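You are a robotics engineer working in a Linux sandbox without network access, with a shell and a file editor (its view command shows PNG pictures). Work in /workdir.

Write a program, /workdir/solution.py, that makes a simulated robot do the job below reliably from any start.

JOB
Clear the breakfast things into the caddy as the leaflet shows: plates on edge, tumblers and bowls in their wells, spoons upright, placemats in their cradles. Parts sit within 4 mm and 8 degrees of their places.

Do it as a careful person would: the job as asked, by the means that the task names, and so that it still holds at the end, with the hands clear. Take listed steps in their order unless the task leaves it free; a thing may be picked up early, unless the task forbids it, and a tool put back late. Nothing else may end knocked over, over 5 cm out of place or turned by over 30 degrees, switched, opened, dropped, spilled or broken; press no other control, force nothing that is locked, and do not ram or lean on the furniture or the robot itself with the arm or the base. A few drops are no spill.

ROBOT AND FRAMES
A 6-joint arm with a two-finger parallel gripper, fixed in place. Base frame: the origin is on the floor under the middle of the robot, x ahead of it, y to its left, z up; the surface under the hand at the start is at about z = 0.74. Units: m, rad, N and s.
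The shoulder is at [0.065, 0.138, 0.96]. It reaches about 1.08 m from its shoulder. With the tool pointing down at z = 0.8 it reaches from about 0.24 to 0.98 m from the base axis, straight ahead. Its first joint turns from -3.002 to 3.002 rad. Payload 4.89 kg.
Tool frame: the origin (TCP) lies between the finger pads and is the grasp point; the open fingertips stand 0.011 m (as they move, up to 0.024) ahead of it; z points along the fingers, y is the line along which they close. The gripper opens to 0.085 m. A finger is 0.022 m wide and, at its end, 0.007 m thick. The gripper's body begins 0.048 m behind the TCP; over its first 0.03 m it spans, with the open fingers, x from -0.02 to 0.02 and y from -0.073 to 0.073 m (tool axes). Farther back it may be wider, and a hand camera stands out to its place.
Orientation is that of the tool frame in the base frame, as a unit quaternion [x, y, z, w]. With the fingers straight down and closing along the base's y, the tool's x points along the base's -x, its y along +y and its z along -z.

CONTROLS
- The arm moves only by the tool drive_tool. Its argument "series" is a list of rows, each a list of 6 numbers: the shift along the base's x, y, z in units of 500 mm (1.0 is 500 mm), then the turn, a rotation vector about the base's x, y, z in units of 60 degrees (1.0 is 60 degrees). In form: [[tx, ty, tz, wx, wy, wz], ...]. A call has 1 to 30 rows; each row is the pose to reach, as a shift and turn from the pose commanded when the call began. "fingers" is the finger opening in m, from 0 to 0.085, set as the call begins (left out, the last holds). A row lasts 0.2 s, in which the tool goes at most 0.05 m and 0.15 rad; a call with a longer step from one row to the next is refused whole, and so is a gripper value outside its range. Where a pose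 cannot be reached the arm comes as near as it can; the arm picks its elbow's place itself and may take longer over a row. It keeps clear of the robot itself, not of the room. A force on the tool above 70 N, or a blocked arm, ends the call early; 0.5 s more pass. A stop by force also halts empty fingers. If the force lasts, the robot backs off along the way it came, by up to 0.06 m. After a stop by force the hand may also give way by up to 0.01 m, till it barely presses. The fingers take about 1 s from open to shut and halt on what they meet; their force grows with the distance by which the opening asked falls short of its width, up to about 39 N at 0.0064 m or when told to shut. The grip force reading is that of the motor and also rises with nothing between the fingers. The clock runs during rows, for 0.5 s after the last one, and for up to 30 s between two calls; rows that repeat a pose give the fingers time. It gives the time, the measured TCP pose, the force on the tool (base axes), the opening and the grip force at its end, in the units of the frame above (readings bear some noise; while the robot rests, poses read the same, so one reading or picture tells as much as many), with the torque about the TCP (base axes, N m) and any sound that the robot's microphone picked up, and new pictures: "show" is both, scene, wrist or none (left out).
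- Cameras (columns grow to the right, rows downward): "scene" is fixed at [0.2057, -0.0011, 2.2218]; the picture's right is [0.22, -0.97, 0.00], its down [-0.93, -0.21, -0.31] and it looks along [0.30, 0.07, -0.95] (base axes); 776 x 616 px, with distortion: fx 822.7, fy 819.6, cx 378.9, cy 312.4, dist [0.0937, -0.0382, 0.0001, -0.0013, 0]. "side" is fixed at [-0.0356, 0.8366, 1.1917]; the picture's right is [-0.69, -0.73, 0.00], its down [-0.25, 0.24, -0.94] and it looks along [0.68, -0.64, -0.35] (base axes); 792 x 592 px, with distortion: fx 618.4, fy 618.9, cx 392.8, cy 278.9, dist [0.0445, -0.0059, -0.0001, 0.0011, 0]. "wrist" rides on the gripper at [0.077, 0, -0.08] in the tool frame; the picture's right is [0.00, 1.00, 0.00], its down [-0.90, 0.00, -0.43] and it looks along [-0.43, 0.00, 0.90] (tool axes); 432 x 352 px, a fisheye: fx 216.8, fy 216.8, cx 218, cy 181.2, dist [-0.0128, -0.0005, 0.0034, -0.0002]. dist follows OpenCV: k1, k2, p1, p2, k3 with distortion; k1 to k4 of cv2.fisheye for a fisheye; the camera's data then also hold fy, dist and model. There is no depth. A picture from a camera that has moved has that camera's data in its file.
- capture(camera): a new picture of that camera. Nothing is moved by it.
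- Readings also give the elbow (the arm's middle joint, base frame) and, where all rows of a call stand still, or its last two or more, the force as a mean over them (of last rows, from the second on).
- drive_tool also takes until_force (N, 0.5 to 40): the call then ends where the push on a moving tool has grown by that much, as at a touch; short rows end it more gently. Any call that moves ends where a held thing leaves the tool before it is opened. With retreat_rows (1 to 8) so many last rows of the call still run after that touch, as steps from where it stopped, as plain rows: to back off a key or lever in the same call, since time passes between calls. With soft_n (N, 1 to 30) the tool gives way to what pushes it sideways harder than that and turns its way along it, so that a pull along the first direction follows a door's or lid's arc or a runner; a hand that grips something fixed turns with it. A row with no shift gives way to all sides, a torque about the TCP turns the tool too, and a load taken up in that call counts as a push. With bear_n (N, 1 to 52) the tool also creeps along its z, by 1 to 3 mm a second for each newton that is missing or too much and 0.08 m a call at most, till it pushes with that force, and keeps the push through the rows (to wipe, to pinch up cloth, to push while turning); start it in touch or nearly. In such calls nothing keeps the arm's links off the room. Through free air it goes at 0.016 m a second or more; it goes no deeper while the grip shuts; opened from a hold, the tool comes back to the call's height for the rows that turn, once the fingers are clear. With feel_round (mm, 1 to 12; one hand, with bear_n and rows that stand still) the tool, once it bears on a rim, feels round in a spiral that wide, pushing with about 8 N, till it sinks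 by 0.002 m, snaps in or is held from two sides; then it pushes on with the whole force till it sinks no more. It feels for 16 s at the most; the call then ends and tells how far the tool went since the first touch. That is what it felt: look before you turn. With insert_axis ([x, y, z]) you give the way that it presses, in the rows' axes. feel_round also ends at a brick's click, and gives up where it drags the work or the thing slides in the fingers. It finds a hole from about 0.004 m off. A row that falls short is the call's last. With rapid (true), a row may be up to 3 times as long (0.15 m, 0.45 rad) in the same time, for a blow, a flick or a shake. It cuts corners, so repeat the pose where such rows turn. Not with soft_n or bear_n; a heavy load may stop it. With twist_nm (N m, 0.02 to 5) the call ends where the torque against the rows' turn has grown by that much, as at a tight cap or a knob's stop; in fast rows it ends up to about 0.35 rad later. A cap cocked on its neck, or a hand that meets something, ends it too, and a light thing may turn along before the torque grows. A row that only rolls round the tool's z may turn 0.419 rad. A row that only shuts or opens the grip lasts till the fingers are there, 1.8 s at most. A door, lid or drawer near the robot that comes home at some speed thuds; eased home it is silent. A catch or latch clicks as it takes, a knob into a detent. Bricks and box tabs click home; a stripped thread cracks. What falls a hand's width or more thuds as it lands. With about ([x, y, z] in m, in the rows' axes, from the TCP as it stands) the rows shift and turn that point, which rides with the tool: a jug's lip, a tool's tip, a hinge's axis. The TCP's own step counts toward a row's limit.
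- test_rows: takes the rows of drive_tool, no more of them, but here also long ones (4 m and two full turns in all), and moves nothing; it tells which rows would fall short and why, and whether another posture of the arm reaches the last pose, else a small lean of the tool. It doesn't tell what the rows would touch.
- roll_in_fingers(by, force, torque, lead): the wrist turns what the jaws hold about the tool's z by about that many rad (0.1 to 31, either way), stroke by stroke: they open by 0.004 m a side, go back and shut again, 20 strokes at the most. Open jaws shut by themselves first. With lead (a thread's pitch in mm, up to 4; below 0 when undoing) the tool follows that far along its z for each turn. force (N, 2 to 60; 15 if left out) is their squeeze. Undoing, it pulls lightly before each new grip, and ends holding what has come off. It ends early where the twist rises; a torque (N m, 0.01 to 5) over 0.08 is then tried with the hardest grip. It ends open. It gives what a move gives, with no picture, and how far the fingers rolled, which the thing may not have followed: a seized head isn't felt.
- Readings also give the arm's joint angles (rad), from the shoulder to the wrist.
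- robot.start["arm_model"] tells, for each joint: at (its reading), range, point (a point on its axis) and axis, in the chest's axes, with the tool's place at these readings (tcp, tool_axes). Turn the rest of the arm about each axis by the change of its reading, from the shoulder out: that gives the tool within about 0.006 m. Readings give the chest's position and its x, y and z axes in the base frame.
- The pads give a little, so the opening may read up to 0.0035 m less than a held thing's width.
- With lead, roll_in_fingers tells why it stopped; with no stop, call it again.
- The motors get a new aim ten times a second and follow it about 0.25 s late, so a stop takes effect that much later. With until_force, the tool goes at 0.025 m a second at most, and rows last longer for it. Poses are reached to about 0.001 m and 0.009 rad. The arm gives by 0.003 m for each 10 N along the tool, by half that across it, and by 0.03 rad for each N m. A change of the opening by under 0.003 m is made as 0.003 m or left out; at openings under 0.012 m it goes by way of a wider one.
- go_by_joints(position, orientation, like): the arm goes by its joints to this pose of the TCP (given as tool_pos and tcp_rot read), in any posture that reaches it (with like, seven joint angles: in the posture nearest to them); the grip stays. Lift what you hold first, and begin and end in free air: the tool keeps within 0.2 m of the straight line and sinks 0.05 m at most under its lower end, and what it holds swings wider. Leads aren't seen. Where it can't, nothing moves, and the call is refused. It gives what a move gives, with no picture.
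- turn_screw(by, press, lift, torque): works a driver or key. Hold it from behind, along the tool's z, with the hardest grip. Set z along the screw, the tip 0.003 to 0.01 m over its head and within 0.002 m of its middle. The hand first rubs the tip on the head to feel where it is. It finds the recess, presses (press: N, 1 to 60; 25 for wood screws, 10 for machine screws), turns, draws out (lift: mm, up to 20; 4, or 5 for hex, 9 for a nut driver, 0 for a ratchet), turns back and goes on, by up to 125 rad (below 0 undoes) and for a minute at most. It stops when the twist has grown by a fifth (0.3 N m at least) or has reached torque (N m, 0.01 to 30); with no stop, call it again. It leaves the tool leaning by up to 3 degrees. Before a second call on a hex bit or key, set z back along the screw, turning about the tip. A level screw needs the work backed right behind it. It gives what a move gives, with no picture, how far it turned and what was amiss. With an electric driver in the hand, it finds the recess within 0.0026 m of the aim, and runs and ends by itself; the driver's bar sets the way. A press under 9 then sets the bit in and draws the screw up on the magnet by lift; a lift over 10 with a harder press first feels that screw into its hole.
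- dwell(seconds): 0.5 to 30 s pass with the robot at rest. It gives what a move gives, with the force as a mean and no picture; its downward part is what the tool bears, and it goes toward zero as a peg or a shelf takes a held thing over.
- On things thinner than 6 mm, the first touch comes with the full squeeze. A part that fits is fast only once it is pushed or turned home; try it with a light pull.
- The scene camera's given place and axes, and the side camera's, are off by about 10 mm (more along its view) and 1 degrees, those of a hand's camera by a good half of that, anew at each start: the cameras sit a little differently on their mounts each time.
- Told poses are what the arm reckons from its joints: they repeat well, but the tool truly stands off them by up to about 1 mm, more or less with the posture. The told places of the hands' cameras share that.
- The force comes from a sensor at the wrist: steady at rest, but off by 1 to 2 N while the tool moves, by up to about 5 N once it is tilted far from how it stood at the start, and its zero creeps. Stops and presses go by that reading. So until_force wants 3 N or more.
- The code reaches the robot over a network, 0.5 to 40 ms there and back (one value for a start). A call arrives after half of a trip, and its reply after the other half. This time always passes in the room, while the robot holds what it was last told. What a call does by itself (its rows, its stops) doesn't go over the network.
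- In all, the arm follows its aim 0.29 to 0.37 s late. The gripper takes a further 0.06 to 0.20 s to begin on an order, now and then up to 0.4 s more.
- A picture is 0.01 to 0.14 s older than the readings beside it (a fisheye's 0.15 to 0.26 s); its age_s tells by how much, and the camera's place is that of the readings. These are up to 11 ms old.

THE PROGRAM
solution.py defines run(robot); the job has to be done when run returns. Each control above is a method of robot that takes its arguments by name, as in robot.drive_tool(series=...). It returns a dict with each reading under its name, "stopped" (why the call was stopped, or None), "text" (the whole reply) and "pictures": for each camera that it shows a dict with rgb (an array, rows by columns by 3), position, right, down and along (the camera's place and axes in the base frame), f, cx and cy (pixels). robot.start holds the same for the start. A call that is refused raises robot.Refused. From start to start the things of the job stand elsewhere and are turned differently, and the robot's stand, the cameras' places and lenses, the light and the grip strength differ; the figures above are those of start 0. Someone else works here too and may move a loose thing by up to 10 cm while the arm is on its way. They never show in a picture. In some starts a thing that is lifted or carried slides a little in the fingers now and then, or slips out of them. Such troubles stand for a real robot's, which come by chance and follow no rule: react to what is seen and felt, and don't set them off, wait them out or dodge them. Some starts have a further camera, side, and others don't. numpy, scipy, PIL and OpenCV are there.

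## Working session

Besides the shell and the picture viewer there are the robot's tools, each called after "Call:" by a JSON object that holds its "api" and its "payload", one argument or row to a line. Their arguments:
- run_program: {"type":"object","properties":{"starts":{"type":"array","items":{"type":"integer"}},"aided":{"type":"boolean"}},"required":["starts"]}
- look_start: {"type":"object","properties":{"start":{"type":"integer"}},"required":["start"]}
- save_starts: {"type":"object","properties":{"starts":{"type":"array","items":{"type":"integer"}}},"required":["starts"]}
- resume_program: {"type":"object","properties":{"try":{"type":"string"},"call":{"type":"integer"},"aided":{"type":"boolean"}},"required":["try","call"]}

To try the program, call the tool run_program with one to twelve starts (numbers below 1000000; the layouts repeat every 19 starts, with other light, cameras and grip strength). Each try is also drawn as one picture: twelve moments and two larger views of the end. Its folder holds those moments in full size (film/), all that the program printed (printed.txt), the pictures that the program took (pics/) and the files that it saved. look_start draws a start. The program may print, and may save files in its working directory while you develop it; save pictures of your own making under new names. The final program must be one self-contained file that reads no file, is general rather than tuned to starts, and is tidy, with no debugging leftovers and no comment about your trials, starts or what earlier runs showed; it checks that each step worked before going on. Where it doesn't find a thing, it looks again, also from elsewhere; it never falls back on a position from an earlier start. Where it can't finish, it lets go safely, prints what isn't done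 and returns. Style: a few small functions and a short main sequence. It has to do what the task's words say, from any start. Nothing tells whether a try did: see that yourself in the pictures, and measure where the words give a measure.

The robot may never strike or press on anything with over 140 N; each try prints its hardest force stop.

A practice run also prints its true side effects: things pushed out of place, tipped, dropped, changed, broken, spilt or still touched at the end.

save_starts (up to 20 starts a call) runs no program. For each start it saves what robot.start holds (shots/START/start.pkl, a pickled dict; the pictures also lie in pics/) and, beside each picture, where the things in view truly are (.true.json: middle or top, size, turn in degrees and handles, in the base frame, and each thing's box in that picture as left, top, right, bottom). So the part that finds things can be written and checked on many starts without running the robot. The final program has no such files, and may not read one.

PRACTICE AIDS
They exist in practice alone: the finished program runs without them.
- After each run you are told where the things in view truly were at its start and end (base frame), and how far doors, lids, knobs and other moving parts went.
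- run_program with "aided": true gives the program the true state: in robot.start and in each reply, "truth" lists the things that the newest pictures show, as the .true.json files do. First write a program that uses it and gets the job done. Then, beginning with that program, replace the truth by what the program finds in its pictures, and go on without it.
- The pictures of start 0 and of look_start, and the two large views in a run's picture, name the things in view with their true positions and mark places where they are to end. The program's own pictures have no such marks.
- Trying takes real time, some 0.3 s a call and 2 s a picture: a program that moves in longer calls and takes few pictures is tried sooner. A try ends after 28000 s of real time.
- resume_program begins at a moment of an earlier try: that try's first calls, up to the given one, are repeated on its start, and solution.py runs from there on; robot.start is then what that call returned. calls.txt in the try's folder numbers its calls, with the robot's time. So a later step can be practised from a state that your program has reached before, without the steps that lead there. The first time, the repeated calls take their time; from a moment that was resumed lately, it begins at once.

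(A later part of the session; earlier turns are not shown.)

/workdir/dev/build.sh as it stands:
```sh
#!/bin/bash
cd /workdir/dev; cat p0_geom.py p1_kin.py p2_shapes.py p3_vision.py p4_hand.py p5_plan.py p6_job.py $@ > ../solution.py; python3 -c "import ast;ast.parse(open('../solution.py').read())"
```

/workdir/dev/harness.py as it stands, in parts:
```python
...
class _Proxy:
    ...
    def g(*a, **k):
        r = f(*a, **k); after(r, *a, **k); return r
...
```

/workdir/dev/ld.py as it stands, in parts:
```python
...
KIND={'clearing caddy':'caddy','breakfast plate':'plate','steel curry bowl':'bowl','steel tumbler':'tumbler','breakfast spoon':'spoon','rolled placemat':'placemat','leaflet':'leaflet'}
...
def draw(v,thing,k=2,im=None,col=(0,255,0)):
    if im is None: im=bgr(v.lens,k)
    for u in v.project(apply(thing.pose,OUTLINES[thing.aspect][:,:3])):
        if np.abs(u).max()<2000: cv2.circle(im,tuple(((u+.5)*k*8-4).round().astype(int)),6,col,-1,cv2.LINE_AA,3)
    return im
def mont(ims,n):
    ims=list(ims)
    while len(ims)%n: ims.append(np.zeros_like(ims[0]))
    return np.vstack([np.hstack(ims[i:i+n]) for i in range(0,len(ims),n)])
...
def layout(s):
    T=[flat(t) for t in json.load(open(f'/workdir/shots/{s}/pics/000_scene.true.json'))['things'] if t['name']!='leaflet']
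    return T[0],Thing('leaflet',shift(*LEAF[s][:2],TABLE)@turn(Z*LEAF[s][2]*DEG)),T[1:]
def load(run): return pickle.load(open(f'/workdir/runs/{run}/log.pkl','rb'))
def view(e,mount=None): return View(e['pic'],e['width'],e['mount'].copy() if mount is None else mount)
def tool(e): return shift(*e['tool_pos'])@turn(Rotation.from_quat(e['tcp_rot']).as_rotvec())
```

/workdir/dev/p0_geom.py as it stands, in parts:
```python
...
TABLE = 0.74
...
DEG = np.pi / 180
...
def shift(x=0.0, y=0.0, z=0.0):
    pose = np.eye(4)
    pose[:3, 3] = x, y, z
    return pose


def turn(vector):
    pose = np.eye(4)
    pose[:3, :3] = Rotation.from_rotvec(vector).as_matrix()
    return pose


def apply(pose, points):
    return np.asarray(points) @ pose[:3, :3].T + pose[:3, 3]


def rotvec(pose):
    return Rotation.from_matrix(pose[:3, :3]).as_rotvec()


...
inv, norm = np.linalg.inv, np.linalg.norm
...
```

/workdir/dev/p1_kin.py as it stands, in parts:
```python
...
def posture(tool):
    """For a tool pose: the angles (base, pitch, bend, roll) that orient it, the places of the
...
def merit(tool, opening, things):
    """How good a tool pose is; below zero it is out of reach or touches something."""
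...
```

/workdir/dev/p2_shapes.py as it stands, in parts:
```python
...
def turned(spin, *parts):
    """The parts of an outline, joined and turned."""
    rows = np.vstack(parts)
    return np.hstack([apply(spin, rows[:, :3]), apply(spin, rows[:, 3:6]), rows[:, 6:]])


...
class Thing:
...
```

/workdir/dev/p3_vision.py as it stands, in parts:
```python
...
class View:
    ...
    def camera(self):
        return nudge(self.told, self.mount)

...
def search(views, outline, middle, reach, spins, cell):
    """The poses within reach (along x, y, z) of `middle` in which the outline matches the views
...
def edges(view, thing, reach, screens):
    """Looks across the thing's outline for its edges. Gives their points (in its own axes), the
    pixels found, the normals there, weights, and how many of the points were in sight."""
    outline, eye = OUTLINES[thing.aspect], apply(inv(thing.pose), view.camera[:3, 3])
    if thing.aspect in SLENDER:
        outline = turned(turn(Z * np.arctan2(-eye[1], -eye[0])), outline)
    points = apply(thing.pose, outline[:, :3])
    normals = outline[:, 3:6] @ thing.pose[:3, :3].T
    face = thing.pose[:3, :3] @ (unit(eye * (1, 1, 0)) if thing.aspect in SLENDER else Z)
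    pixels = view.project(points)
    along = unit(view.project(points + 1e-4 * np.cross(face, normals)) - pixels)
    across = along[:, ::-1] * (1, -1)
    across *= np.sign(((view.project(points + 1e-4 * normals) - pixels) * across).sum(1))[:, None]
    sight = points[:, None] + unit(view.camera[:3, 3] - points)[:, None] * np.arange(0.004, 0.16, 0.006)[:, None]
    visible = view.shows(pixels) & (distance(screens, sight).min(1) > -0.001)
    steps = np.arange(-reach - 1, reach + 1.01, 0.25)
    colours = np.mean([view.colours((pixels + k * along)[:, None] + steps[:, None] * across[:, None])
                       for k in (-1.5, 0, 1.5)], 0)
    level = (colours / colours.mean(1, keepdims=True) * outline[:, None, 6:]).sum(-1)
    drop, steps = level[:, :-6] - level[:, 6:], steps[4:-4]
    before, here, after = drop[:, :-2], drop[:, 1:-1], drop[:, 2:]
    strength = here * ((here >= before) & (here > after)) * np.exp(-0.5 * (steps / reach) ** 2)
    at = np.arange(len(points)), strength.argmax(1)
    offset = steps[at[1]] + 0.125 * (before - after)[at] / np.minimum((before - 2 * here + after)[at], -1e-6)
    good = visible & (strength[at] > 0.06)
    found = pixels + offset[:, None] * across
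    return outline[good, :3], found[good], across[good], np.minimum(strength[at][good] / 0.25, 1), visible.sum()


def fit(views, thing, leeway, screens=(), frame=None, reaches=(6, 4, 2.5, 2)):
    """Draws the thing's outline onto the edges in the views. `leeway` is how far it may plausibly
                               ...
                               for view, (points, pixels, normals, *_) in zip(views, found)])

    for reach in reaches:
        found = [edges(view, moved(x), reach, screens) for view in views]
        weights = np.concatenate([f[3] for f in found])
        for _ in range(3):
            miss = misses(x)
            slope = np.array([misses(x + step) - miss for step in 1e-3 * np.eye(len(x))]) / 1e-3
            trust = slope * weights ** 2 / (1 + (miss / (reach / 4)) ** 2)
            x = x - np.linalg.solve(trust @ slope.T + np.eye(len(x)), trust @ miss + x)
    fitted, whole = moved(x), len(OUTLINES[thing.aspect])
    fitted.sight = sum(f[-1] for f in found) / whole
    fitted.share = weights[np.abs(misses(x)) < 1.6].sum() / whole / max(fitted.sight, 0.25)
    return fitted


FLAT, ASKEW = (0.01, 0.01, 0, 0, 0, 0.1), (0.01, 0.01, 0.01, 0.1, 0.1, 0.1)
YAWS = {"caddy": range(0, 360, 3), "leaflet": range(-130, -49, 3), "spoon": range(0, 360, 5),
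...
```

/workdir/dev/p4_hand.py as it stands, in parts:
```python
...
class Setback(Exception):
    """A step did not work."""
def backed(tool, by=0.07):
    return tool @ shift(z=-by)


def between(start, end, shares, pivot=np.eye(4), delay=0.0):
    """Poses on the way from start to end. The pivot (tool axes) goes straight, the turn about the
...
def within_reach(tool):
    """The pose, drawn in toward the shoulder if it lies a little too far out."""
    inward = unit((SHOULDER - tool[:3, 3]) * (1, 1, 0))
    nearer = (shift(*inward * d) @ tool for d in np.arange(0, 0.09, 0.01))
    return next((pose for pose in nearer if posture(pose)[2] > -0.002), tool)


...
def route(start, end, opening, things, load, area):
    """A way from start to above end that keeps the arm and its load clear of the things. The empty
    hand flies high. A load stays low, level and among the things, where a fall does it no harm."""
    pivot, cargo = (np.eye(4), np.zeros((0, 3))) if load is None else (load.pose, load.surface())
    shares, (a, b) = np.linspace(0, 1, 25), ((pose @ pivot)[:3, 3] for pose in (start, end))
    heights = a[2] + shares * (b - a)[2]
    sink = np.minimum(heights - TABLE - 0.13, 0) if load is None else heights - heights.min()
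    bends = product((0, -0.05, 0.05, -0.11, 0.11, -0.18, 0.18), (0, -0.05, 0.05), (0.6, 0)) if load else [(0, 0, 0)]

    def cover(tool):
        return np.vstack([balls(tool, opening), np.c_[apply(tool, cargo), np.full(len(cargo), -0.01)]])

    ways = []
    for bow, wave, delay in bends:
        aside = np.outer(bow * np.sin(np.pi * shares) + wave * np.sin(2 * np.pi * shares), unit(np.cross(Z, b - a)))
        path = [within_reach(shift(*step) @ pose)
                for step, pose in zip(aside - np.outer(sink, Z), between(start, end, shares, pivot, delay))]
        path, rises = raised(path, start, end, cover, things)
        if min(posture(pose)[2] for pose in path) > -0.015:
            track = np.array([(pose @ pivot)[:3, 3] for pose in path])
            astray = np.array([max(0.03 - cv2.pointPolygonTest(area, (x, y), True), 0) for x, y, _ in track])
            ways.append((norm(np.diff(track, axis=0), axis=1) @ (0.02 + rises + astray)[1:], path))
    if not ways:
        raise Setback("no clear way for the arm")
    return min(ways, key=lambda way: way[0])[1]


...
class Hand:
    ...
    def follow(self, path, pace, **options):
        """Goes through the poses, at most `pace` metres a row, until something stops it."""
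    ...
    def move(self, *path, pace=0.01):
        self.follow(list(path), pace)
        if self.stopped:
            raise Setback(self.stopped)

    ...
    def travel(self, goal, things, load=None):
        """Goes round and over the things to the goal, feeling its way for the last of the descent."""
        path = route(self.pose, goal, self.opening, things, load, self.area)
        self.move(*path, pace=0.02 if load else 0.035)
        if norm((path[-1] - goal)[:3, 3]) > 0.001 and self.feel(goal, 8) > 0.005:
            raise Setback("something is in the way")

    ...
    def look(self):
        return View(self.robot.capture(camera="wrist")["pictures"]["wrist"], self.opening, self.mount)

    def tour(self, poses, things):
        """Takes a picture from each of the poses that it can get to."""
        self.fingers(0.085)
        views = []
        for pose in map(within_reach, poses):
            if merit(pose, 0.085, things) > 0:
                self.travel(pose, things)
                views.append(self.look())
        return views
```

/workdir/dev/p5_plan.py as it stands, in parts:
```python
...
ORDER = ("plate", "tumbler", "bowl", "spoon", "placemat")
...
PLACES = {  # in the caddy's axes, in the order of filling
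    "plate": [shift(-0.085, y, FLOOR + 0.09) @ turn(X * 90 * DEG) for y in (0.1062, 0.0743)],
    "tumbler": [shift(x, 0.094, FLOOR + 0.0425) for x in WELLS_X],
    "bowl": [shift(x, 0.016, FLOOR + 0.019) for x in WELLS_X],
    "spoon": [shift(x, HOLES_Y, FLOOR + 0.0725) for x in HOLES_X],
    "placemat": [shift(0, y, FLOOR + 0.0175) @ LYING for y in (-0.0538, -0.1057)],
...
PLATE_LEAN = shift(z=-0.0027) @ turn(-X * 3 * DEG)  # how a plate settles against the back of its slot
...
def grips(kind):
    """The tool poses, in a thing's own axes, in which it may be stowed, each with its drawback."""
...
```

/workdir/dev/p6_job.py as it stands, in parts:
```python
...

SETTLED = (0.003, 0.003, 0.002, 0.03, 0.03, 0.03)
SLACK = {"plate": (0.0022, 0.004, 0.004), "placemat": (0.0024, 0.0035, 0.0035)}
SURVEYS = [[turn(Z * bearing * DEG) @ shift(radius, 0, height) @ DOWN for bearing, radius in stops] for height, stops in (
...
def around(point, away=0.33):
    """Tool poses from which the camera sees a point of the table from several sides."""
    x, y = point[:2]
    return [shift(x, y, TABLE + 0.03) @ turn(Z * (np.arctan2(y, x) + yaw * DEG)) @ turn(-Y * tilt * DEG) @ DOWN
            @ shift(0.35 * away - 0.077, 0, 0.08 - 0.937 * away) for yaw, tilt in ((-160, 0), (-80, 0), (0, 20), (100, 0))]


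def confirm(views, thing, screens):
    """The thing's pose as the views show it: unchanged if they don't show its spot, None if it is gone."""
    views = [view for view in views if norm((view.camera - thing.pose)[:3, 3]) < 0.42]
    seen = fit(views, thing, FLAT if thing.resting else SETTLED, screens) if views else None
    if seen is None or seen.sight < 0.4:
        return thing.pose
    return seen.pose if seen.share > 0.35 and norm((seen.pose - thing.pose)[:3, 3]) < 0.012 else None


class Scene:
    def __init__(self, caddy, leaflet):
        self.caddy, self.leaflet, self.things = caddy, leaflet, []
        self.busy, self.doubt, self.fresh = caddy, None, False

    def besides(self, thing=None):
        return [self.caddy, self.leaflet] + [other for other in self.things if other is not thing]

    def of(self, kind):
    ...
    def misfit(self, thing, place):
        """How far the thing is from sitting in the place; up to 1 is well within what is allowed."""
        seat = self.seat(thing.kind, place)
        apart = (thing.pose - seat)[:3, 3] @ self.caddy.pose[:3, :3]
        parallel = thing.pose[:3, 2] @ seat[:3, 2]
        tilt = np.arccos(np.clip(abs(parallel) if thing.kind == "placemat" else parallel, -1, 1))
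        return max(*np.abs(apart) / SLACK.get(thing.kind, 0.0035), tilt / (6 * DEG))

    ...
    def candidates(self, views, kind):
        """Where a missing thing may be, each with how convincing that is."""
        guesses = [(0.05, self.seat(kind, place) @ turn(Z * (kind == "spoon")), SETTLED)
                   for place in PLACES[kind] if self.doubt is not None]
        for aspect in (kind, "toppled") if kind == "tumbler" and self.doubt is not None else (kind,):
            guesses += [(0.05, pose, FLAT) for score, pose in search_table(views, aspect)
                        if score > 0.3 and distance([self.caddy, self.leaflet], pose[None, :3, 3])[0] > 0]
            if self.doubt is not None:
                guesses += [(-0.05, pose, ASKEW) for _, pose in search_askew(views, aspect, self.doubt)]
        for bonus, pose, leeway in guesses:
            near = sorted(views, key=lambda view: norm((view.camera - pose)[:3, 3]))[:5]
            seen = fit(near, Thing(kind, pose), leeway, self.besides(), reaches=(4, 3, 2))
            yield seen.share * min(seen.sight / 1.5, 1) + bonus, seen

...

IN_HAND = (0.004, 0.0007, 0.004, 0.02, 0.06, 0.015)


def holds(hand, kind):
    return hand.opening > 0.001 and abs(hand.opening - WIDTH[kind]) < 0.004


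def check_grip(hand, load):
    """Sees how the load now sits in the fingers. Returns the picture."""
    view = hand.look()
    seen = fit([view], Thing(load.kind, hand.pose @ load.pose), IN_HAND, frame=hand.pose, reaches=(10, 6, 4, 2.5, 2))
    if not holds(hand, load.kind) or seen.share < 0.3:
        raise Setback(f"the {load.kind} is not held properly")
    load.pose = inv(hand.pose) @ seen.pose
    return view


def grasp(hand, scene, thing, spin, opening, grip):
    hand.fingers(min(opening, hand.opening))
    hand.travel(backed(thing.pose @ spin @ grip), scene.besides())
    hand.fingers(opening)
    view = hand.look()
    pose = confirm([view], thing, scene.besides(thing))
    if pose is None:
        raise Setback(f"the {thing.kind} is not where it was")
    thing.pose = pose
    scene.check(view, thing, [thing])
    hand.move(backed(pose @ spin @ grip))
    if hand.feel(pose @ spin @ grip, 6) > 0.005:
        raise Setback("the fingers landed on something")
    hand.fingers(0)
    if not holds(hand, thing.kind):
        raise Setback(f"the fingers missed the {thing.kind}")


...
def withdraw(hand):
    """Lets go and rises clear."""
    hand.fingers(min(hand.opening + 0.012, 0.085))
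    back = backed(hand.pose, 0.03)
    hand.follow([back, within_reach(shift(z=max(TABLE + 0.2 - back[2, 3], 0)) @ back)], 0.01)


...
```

View /workdir/v/a.png

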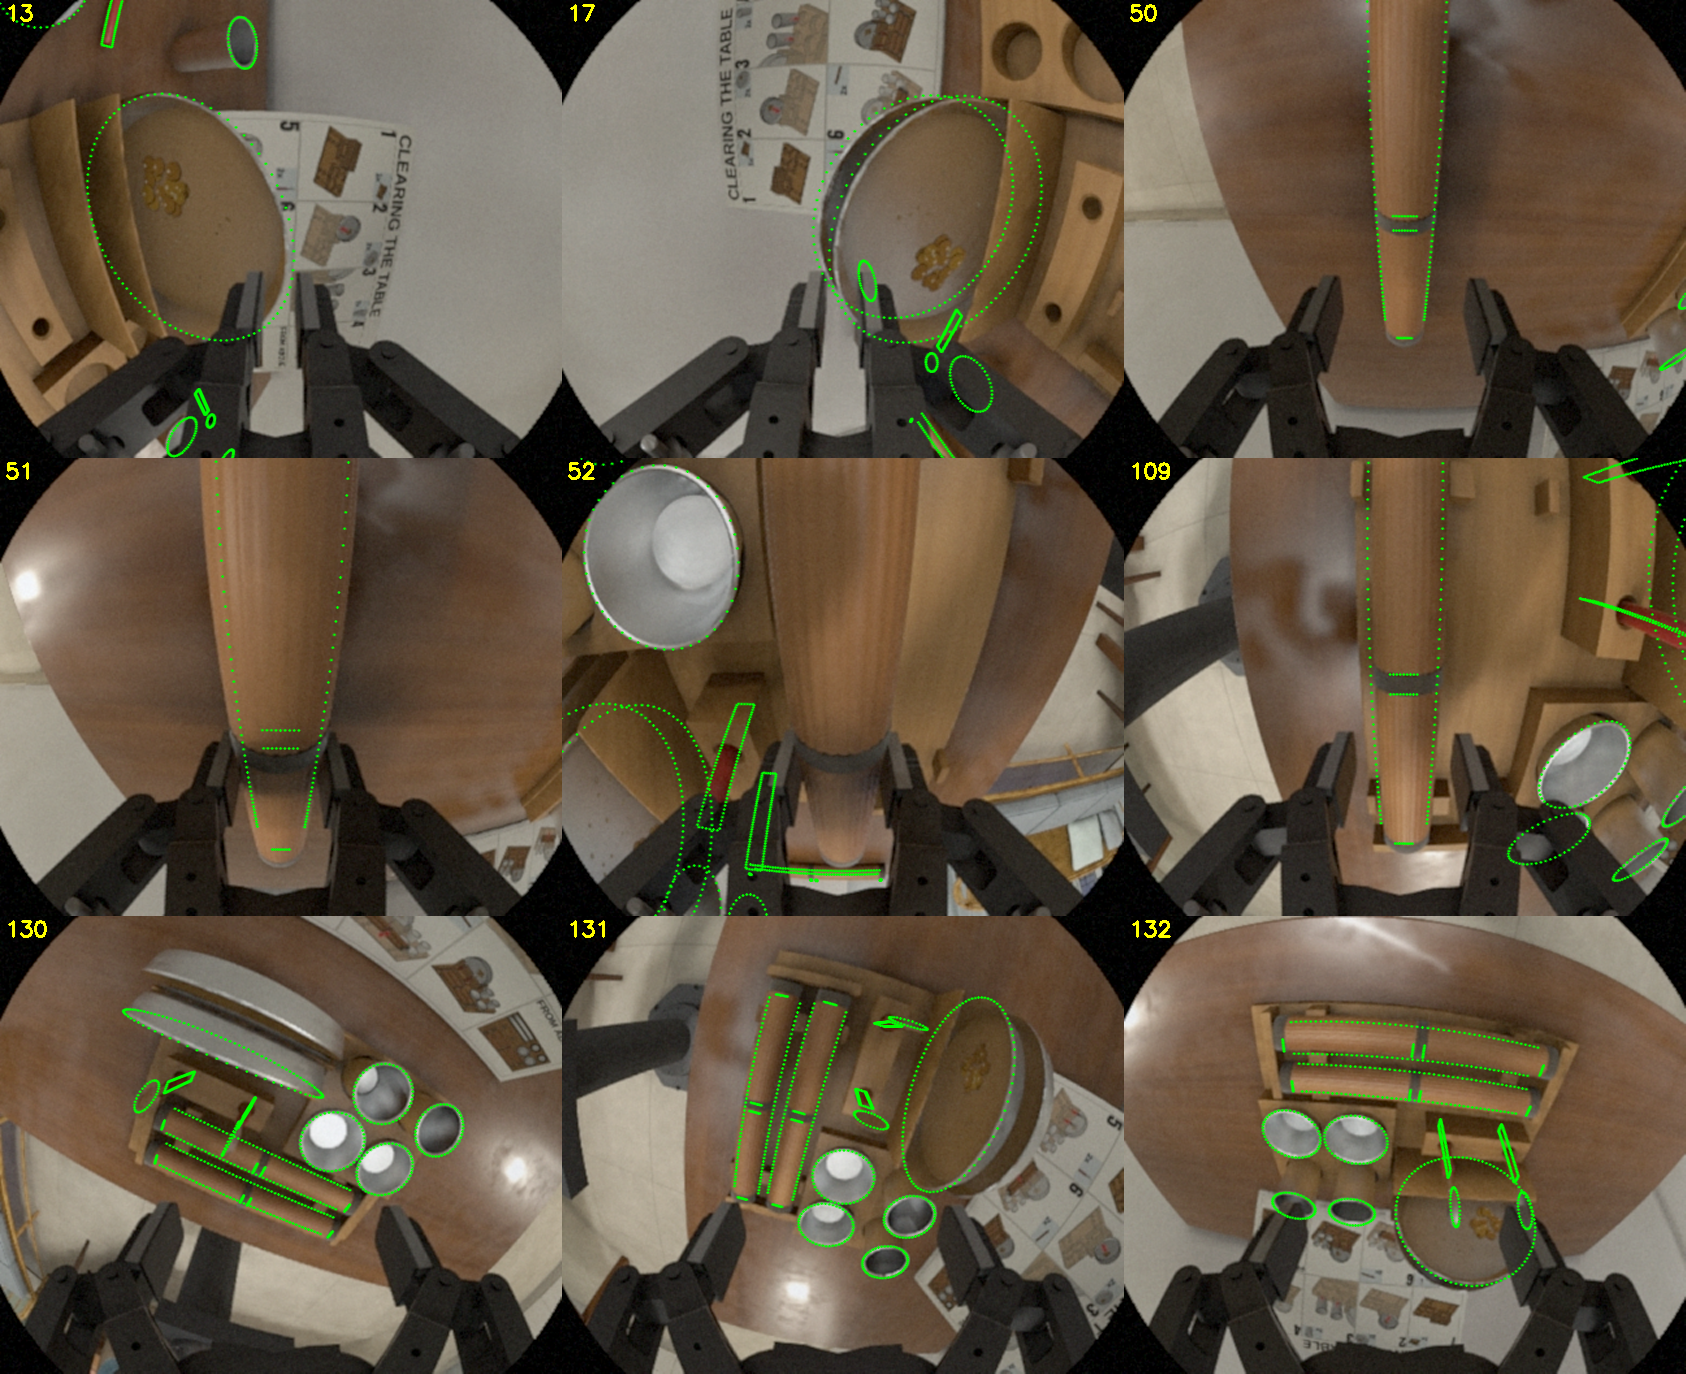

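```bash
cd /workdir/dev; python3 - <<'E'
s=open('p3_vision.py').read()
s=s.replace('''        outline = turned(turn(Z * np.arctan2(-eye[1], -eye[0])), outline)
''','''        outline = outline.copy()
        outline[:, 1] *= 1 + 0.5 * np.minimum(outline[:, 1] ** 2 / (eye[:2] @ eye[:2]), 0.25)
        outline = turned(turn(Z * np.arctan2(-eye[1], -eye[0])), outline)
''')
s=s.replace('''            trust = slope * weights ** 2 / (1 + (miss / (reach / 4)) ** 2)
''','''            weight = weights ** 2 / (1 + (miss / (reach / 4)) ** 2)
            trust = slope * weight
            trust -= np.outer(trust.sum(1), weight) / (weight.sum() + BIAS)  # all edges may seem a little swollen
''')
s=s.replace("FLAT, ASKEW =","BIAS = 4\nFLAT, ASKEW =")
open('p3_vision.py','w').write(s)
E
cat > t7.py <<'E'
exec(open('/workdir/dev/ld.py').read())
import sys
cases={'spoon':[],'placemat':[],'plate':[]}
for run in sorted(os.listdir('/workdir/runs')):
    if run[:3] not in('008','009'): continue
    log=load(run); L=open(f'/workdir/runs/{run}/trace.txt').read().split('\n'); kind=None; shifting=False; nplate=0
    caddy=layout(int(run.split('start')[1])%19)[0]
    for n,l in enumerate(L):
        if l.split(' ')[0] in ORDER: kind=l.split(' ')[0]; shifting=False
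        if 'shift to' in l: shifting=True
        if l.startswith('  held hover2') and kind=='spoon' and not shifting:
            cases['spoon'].append((run,log[int(re.search(r'pic (\d+)',L[n-1]).group(1))]))
        if l.startswith('  held seated'):
            if kind=='plate': cases['plate'].append((run,log[int(re.search(r'pic (\d+)',L[n-1]).group(1))+1],caddy))
            shifting=False
def tr(e,kind,p): return min((t for t in e['truth'] if KIND[t['name']]==kind),key=lambda t:norm(t['centre']-p),default=None)
for BIAS,lee in ((1e9,IN_HAND),(4,IN_HAND),(4,(.002,.0007,.002,.01,.03,.01)),(4,(.001,.0005,.001,.01,.02,.01)),(4,(0,)*6)):
    E=[]
    for run,e in cases['spoon']:
        T=tool(e); g=Thing('spoon',T@inv(grips('spoon')[0][0])); f=fit([view(e)],g,lee,frame=T,reaches=(10,6,4,2.5,2)); t=tr(e,'spoon',g.pose[:3,3])
        if t: E.append([*1000*(t['centre']-f.pose[:3,3])@f.pose[:3,:3],*1000*(apply(f.pose,-.0725*Z)-apply(g.pose,-.0725*Z))@f.pose[:3,:3],rotvec(inv(g.pose)@f.pose)[1]/DEG,t['tilt']])
    E=np.array(E); print(BIAS,lee,len(E),'\n mean',E.mean(0),'\n sd',E.std(0),'\n max',np.abs(E).max(0))
for BIAS,lee in ((1e9,FLAT),(4,FLAT),(4,(.005,.001,0,0,0,.01)),(1e9,(.005,.0005,0,0,0,.005))):
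    E=[]
    for run,e,caddy in cases['plate']:
        T=tool(e); P=min((caddy.pose@p@PLATE_LEAN for p in PLACES['plate']),key=lambda p:norm((p-backed(T,-.03)@inv(grips('plate')[0][0]))[:3,3]) if 0 else norm(p[:2,3]-backed(T,-.03)[:2,3])); g=Thing('plate',P)
        f=fit([view(e)],g,lee,[caddy],frame=shift(*P[:3,3])@turn(rotvec(caddy.pose))); t=tr(e,'plate',P[:3,3])
        if t: E.append([*1000*(t['centre']-f.pose[:3,3])@caddy.pose[:3,:3],1000*(t['centre']-P[:3,3])@caddy.pose[:3,0],f.share,f.sight])
    E=np.array(E); E=E[np.abs(E[:,:3]).max(1)<12]; print(BIAS,lee,len(E),'\n mean',E.mean(0),'\n sd',E.std(0),'\n max',np.abs(E).max(0),'min',E.min(0))
print(E[:,[0,3,4]].T.round(1))
E
OMP_NUM_THREADS=1 python3 t7.py
```

```text
1000000000.0 (0.004, 0.0007, 0.004, 0.02, 0.06, 0.015) 31 
 mean [-2.22  0.03  3.03  2.48  0.46 -2.76  0.05 89.61] 
 sd [2.64 0.66 2.26 3.21 0.55 2.42 0.71 0.66] 
 max [ 7.18  1.63  8.26  7.99  1.58  8.71  1.67 91.  ]
4 (0.004, 0.0007, 0.004, 0.02, 0.06, 0.015) 31 
 mean [ 2.7  -0.04  0.43 -4.48  0.41 -0.18  1.66 89.61] 
 sd [0.92 0.58 0.44 1.64 0.59 0.62 0.59 0.66] 
 max [ 5.26  1.56  1.19 10.22  1.45  1.53  3.67 91.  ]
4 (0.002, 0.0007, 0.002, 0.01, 0.03, 0.01) 31 
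 mean [ 1.97 -0.07  0.52 -3.11  0.35 -0.25  1.15 89.61] 
 sd [0.77 0.59 0.42 0.8  0.51 0.54 0.31 0.66] 
 max [ 3.22  1.65  1.33  4.66  1.25  1.28  1.66 91.  ]
4 (0.001, 0.0005, 0.001, 0.01, 0.02, 0.01) 31 
 mean [ 0.98 -0.02  0.85 -1.88  0.36 -0.58  0.97 89.61] 
 sd [0.71 0.56 0.47 0.57 0.53 0.4  0.32 0.66] 
 max [ 2.35  1.62  1.6   3.34  1.28  1.36  1.76 91.  ]
4 (0, 0, 0, 0, 0, 0) 31 
 mean [ 0.32  0.17  0.28 -0.    0.   -0.    0.   89.61] 
 sd [0.65 0.43 0.56 0.   0.   0.   0.   0.66] 
 max [ 1.49  1.29  1.33  0.    0.    0.    0.   91.  ]
1000000000.0 (0.01, 0.01, 0, 0, 0, 0.1) 18 
 mean [-0.1   1.47 -0.8  -0.26  0.74  0.35] 
 sd [0.7  1.72 0.   1.84 0.07 0.01] 
 max [1.66 4.57 0.8  3.37 0.85 0.36] min [-1.4  -1.63 -0.8  -3.37  0.58  0.33]
4 (0.01, 0.01, 0, 0, 0, 0.1) 18 
 mean [-0.11  1.33 -0.8  -0.26  0.74  0.35] 
 sd [0.69 1.65 0.   1.84 0.07 0.01] 
 max [1.72 4.43 0.8  3.37 0.85 0.36] min [-1.58 -1.65 -0.8  -3.37  0.58  0.33]
4 (0.005, 0.001, 0, 0, 0, 0.01) 18 
 mean [-0.15  0.58 -0.8  -0.26  0.74  0.35] 
 sd [0.59 0.76 0.   1.84 0.07 0.01] 
 max [1.58 2.13 0.8  3.37 0.85 0.38] min [-1.58 -0.57 -0.8  -3.37  0.59  0.33]
1000000000.0 (0.005, 0.0005, 0, 0, 0, 0.005) 18 
 mean [-0.03  0.51 -0.8  -0.26  0.73  0.35] 
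 sd [0.68 0.62 0.   1.84 0.07 0.01] 
 max [1.53 1.85 0.8  3.37 0.85 0.38] min [-1.26 -0.74 -0.8  -3.37  0.59  0.33]
[[ 0.8 -1.1 -1.3 -0.3  0.5  0.9  1.5 -0.1 -0.7  0.2 -0.5  0.1 -0.3 -0.   0.  -0.   0.3 -0.6]
 [-0.   1.   1.7  1.   3.3 -2.  -0.7  0.7  1.  -1.  -2.8 -1.7 -3.4 -1.  -2.6  2.8  0.2 -1. ]
 [ 0.8  0.8  0.7  0.7  0.6  0.8  0.7  0.8  0.7  0.7  0.8  0.8  0.8  0.6  0.8  0.7  0.6  0.7]]
```

```bash
cd /workdir/dev; cat > /tmp/q.py <<'E'
exec(open('/workdir/dev/ld.py').read())
log=load('010_start14'); ims=[]
for i in (39,40,47,48):
    e=log[i]; T=tool(e); g=Thing('spoon',T@inv(grips('spoon')[0][0])); v=view(e)
    im=draw(v,g,3); ims.append(im[:800,400:900])
    if i==40: print(apply(inv(g.pose),v.camera[:3,3])*1000)
cv2.imwrite('/workdir/v/a.png',mont(ims,4))
E
python3 /tmp/q.py
```

```text
[-131.11    1.31   -2.53]
```

View /workdir/v/a.png

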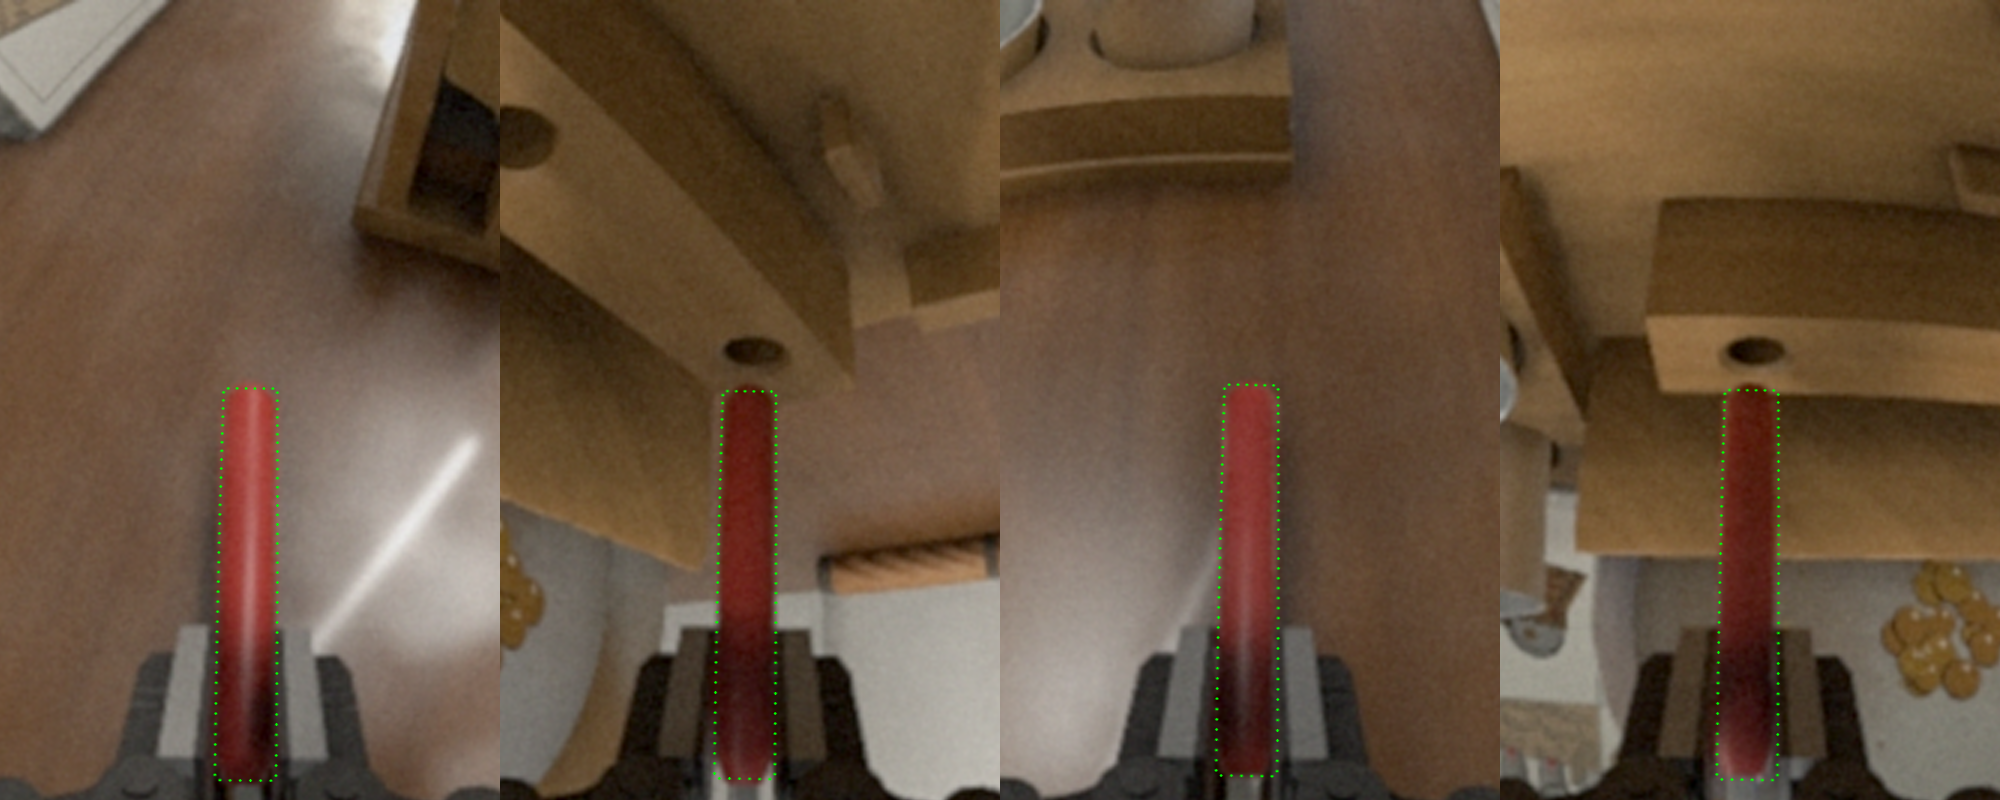

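```bash
cd /workdir; cut -c1-170 runs/010_start3/trace.txt | grep -v "force on the tool changed\|fit check \|fit update\|\[pic" | awk '/== bowl/{f=1} f' | awk '/== spoon/{g=1} g' | head -40;  grep -n -B3 -m2 "no clear" runs/010_start3/trace.txt | cut -c1-150; grep -B12 -m1 "does not go in" runs/010_start3/trace.txt | cut -c1-150
```

```text
== spoon from [0.874 0.419 0.746] to [0.732 0.149 0.827] opening 0.022  t=556 cpu=52
  fit grasp spoon n1 share 0.86 sight 0.91 moved [-2.4  0.2 -0. ] 0.7deg err [ 2.4 -0.7 -0.1]
  fit check_grip spoon n1 share 0.86 sight 0.52 moved [ 3.8 -2.8 -6.2] 1.6deg err [-2.3  1.7  6.5]
  fit check_grip spoon n1 share 0.84 sight 0.52 moved [ 0.5  0.7 -2.4] 1.3deg err [-3.1 -6.6  4.5]
  feel short 34.8 deliver
  fit check_grip spoon n1 share 0.84 sight 0.53 moved [ 0.5  1.  -1.2] 0.8deg err [-4.4 -7.7  5.8]
  feel short 33.7 deliver
  fit check_grip spoon n1 share 0.85 sight 0.52 moved [0.3 0.5 0.6] 0.2deg err [-4.4 -8.4  5.3]
  feel short 34.4 deliver
  fit check_grip spoon n1 share 0.84 sight 0.53 moved [ 0.4  0.7 -0.5] 0.5deg err [-4.6 -8.2  5.9]
  feel short 34.0 deliver
  fit check_grip spoon n1 share 0.84 sight 0.52 moved [0.4 0.3 0.4] 0.3deg err [-5.4 -9.4  5.6]
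  feel short 34.4 deliver
  fit check_grip spoon n1 share 0.83 sight 0.52 moved [ 0.2  0.1 -0.3] 0.6deg err [-5.  -8.6  5.5]
  feel short 34.2 deliver
Looking again: the spoon does not go in
Looking again: no clear way for the arm
Looking again: no clear way for the arm
Looking again: no clear way for the arm
Looking again: no clear way for the arm
Looking again: no clear way for the arm
Looking again: no clear way for the arm
Looking again: no clear way for the arm
Looking again: no clear way for the arm
Looking again: no clear way for the arm
Looking again: no clear way for the arm
Looking again: no clear way for the arm
Looking again: no clear way for the arm
Looking again: no clear way for the arm
Looking again: no clear way for the arm
Looking again: no clear way for the arm
Looking again: no clear way for the arm
Looking again: no clear way for the arm
Looking again: no clear way for the arm
Looking again: no clear way for the arm
    [call 341] out of reach, approached as far as the arm can: row 3 (row 3: joint 3  F=[0.3, 0.4, -1.5] w=0.0851
Looking again: no clear way for the arm
    [call 344] out of reach, approached as far as the arm can: row 1 (row 1: joint 3  F=[0.6, 0.4, -1.8] w=0.0851
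Looking again: no clear way for the arm
    [call 347] out of reach, approached as far as the arm can: row 1 (row 1: joint 3  F=[0.8, 0.5, -1.6] w=0.0851
216-    [call 277] stopped in row 13: the force on the tool changed by as much as was ask F=[-0.9, 2.4, 3.8] w=0.0119
217-  feel short 34.2 deliver
218-Looking again: the spoon does not go in
219:Looking again: no clear way for the arm
220:Looking again: no clear way for the arm
    [pic 68 call 267 check_grip]
  fit check_grip spoon n1 share 0.84 sight 0.53 moved [ 0.4  0.7 -0.5] 0.5deg err [-4.6 -8.2  5.9]
    [call 269] stopped in row 14: the force on the tool changed by as much as was ask F=[-0.6, 2.3, 3.5] w=0.0119
  feel short 34.0 deliver
    [pic 69 call 271 check_grip]
  fit check_grip spoon n1 share 0.84 sight 0.52 moved [0.4 0.3 0.4] 0.3deg err [-5.4 -9.4  5.6]
    [call 273] stopped in row 14: the force on the tool changed by as much as was ask F=[-0.5, 1.6, 3.3] w=0.0119
  feel short 34.4 deliver
    [pic 70 call 275 check_grip]
  fit check_grip spoon n1 share 0.83 sight 0.52 moved [ 0.2  0.1 -0.3] 0.6deg err [-5.  -8.6  5.5]
    [call 277] stopped in row 13: the force on the tool changed by as much as was ask F=[-0.9, 2.4, 3.8] w=0.0119
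  feel short 34.2 deliver
Looking again: the spoon does not go in
```

```bash
cd /workdir; sed -n 275,290p runs/010_start3/calls.txt | cut -c1-260; cat > /tmp/q.py <<'E'
exec(open('/workdir/dev/ld.py').read())
log=load('010_start3'); e=log[-1]; K=[Thing(k,p) for k,p in e['known']]
sp=Thing('spoon',shift(.874,.419,.746)@[t for t in [Thing(k,p) for k,p in log[64]['known']] if t.kind=='spoon' and t.pose[1,3]>0][0].pose@shift()); sp.pose[:3,3]=.874,.419,.746
T=sp.pose@grips('spoon')[0][0]; b=backed(T,.03); S=within_reach(shift(z=max(TABLE+.2-b[2,3],0))@b); print(posture(T)[0],posture(T)[2],posture(S)[0],posture(S)[2])
for g in around(sp.pose[:3,3]):
    g=within_reach(g); print('goal',posture(g)[0],round(posture(g)[2],3),round(merit(g,.085,K),3),[round(posture(within_reach(p))[2],3) for p in between(S,g,np.linspace(0,1,9))])
E
python3 /tmp/q.py
```

```text
275 620.2 s capture
276 621.4 s drive_tool
277 624.5 s drive_tool
278 625.8 s drive_tool
279 627.3 s drive_tool
280 635.3 s drive_tool
281 637.4 s drive_tool
282 639.7 s drive_tool
283 641.6 s drive_tool
284 646.3 s drive_tool
285 648.6 s drive_tool
286 650.2 s drive_tool
287 651.9 s drive_tool
288 653.4 s drive_tool
289 655.0 s drive_tool
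290 656.7 s drive_tool
[ 0.48 -0.42 -0.58  2.25] 0.06264130768064224 [ 0.5  -0.4  -0.59  2.23] 0.06121446131420627
goal [ 0.35  0.    0.   -2.69] -0.084 -1.084 [np.float64(0.061), np.float64(-0.002), np.float64(-0.123), np.float64(-0.153), np.float64(-0.137), np.float64(-0.097), np.float64(0.002), np.float64(0.006), np.float64(-0.084)]
goal [ 0.36  0.   -0.   -1.31] 0.003 0.022 [np.float64(0.061), np.float64(0.006), np.float64(0.007), np.float64(-0.092), np.float64(-0.094), np.float64(0.004), np.float64(-0.002), np.float64(-0.001), np.float64(0.003)]
goal [ 0.3  -0.35  0.05  0.14] 0.159 0.037 [np.float64(0.061), np.float64(0.027), np.float64(0.001), np.float64(-0.0), np.float64(-0.001), np.float64(0.025), np.float64(0.066), np.float64(0.113), np.float64(0.159)]
goal [0.28 0.   0.   1.91] 0.002 0.022 [np.float64(0.061), np.float64(0.051), np.float64(0.041), np.float64(0.031), np.float64(0.023), np.float64(0.015), np.float64(0.009), np.float64(0.005), np.float64(0.002)]
```

```bash
cd /workdir/dev; python3 - <<'E'
s=open('p4_hand.py').read()
s=s.replace("np.arange(0, 0.09, 0.01))","np.arange(0, 0.2, 0.01))").replace("if it lies a little too far out","if it lies too far out")
s=s.replace("if load else [(0, 0, 0)]","if load else product((0, -0.11, 0.11), [0], [0])")
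s=s.replace('''    if not ways:
        raise Setback("no clear way for the arm")
    return min(ways, key=lambda way: way[0])[1]''','''    return min(ways, key=lambda way: way[0])[1] if ways else None''')
s=s.replace('''self.area)
        self.move(''','''self.area)
        if path is None:
            raise Setback("no clear way for the arm")
        self.move(''')
s=s.replace("if merit(pose, 0.085, things) > 0:","if merit(pose, 0.085, things) > 0 and route(self.pose, pose, 0.085, things, None, self.area):")
open('p4_hand.py','w').write(s)
s=open('p6_job.py').read()
s=s.replace("SETTLED = (0.003, 0.003, 0.002, 0.03, 0.03, 0.03)\n","")
s=s.replace('''"placemat": (0.0024, 0.0035, 0.0035)}''','''"placemat": (0.0025, 0.004, 0.004)}''').replace("SLACK.get(thing.kind, 0.0035)","SLACK.get(thing.kind, 0.004)")
i=s.index("    seen = fit(views, thing, FLAT if thing.resting"); j=s.index("class Scene")
s=s[:i]+'''    if not views:
        return thing.pose
    racked = thing.kind == "plate" and not thing.resting  # free only to roll along its slot
    seen = fit(views, thing, (0.005, 0, 0.0005, 0, 0.005, 0), screens, thing.pose) if racked else fit(views, thing, FLAT, screens)
    strayed = norm((seen.pose - thing.pose)[:3, 3]) > 0.012
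    if seen.sight > 0.4 and (strayed or seen.share < (0.35 if thing.resting else 0.15)):
        return None
    return seen.pose if seen.sight > 0.25 and seen.share > 0.4 and not strayed else thing.pose


'''+s[j:]
s=s.replace('(kind == "spoon")), SETTLED)','(kind == "spoon")), FLAT)')
s=s.replace('''IN_HAND = (0.004, 0.0007, 0.004, 0.02, 0.06, 0.015)
''','''IN_HAND = {"spoon": (0, 0.0005, 0.004, 0.01, 0, 0), "placemat": (0.001, 0.0005, 0.004, 0.01, 0.03, 0),
           **dict.fromkeys(("plate", "tumbler", "bowl"), (0.004, 0.001, 0.004, 0.02, 0.05, 0))}
''')
i=s.index("    view = hand.look()\n    seen = fit([view], Thing(load.kind"); j=s.index("def grasp(")
s=s[:i]+'''    if not holds(hand, load.kind):
        raise Setback(f"the {load.kind} has slipped out")
    view, held = hand.look(), Thing(load.kind, hand.pose @ load.pose)
    load.pose = inv(hand.pose) @ fit([view], held, IN_HAND[load.kind], (), held.pose, (10, 6, 4, 2.5, 2)).pose
    return view


'''+s[j:]
s=s.replace('''    back = backed(hand.pose, 0.03)
    hand.follow([back, within_reach(shift(z=max(TABLE + 0.2 - back[2, 3], 0)) @ back)], 0.01)''','''    rise = TABLE + 0.2 - hand.pose[2, 3]
    if rise > 0:
        hand.follow([backed(hand.pose, 0.03), within_reach(shift(z=rise) @ backed(hand.pose, 0.03))], 0.01)''')
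open('p6_job.py','w').write(s)
E
cat > /tmp/q.py <<'E'
exec(open('/workdir/dev/ld.py').read())
log=load('010_start14'); K=[Thing(k,p) for k,p in log[130]['known']]; caddy=K[0]; m=log[-1]['mount']
def tr(e,kind,p): return min((t for t in e['truth'] if KIND[t['name']]==kind),key=lambda t:norm(t['centre']-p),default=None)
ims=[]
for BIAS in (1e9,4):
  for pl in PLACES['placemat']:
    g=Thing('placemat',caddy.pose@pl); scr=[t for t in K if norm((t.pose-g.pose)[:3,3])>.01]; o=''
    for ids in ([109],[129],[130],[131],[132],[133],[130,131,132,133]):
        f=fit([view(log[i],m) for i in ids],g,FLAT,scr); t=tr(log[ids[0]],'placemat',g.pose[:3,3])
        o+=' %s %.2f'%((1000*(t['centre']-f.pose[:3,3])@caddy.pose[:3,:3])[:2].round(1),f.share)
    print(o)
    if BIAS==4: ims+=[draw(view(log[132],m),f,4)[330:900,330:1450],draw(view(log[131],m),f,4)[150:1270,400:970].transpose(1,0,2)]
  o=''
  for i in (51,52,58,59,107,108,127,128):
    e=log[i]; T=tool(e); g=Thing('placemat',T@inv(grips('placemat')[0][0])); f=fit([view(e,m)],g,IN_HAND['placemat'],(),g.pose,(10,6,4,2.5,2)); t=tr(e,'placemat',g.pose[:3,3])
    o+=' %s p%.1f/%.1f'%((1000*(t['centre']-f.pose[:3,3])@f.pose[:3,:3]).round(1),np.degrees(f.pose[2,2]),t['tilt'])
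  print(o)
cv2.imwrite('/workdir/v/a.png',mont(ims,2))
E
python3 /tmp/q.py
```

```text
 [ -0.1 -50.3] 0.09 [ 1.1 -0.1] 0.58 [ 2.2 -0.6] 0.46 [-1.5 -0.2] 0.63 [-2.1  0.5] 0.47 [1.  0.3] 0.62 [-2.  0.] 0.53
 [-1.4 -0.7] 0.33 [1.5 0.9] 0.75 [-2.5 -1.4] 0.49 [-2.3 -1.5] 0.61 [-1.7 -0.9] 0.59 [ 1.3 -0.6] 0.51 [-2.5 -1. ] 0.54
 [-3.7 -1.1 -0.4] p13.3/15.0 [-3.6  0.6 -0.4] p16.2/16.0 [-4.7 -0.5  0.7] p14.0/16.0 [-3.8  0.7 -0.2] p16.4/17.0 [ 0.9 -0.  -1.8] p0.0/22.0 [ 0.6 -0.8 -1. ] p-0.8/22.0 [0.9 0.  0.1] p-0.0/16.0 [ 1.   0.9 -0.8] p-0.4/15.0
 [ -0.5 -50.2] 0.09 [ 1.1 -0.1] 0.58 [2.7 0.2] 0.50 [-1.6 -0.2] 0.64 [-1.9 -0.4] 0.49 [1.5 0.7] 0.63 [-2.2  0.2] 0.54
 [-1.4 -0.7] 0.33 [1.6 0.8] 0.75 [-2.7 -0.4] 0.54 [-2.1 -1.5] 0.61 [-1.9 -1. ] 0.60 [ 1.5 -0.3] 0.53 [-2.5 -1. ] 0.54
 [-3.6 -0.9 -0.5] p13.8/15.0 [-3.7  0.6 -0.4] p16.0/16.0 [-4.6 -0.5  0.8] p14.2/16.0 [-3.8  0.6 -0.3] p16.3/17.0 [ 0.5 -0.  -1.8] p-0.1/22.0 [ 0.5 -0.9 -1. ] p-0.8/22.0 [0.7 0.  0. ] p-0.0/16.0 [ 0.9  0.9 -0.8] p-0.3/15.0
```

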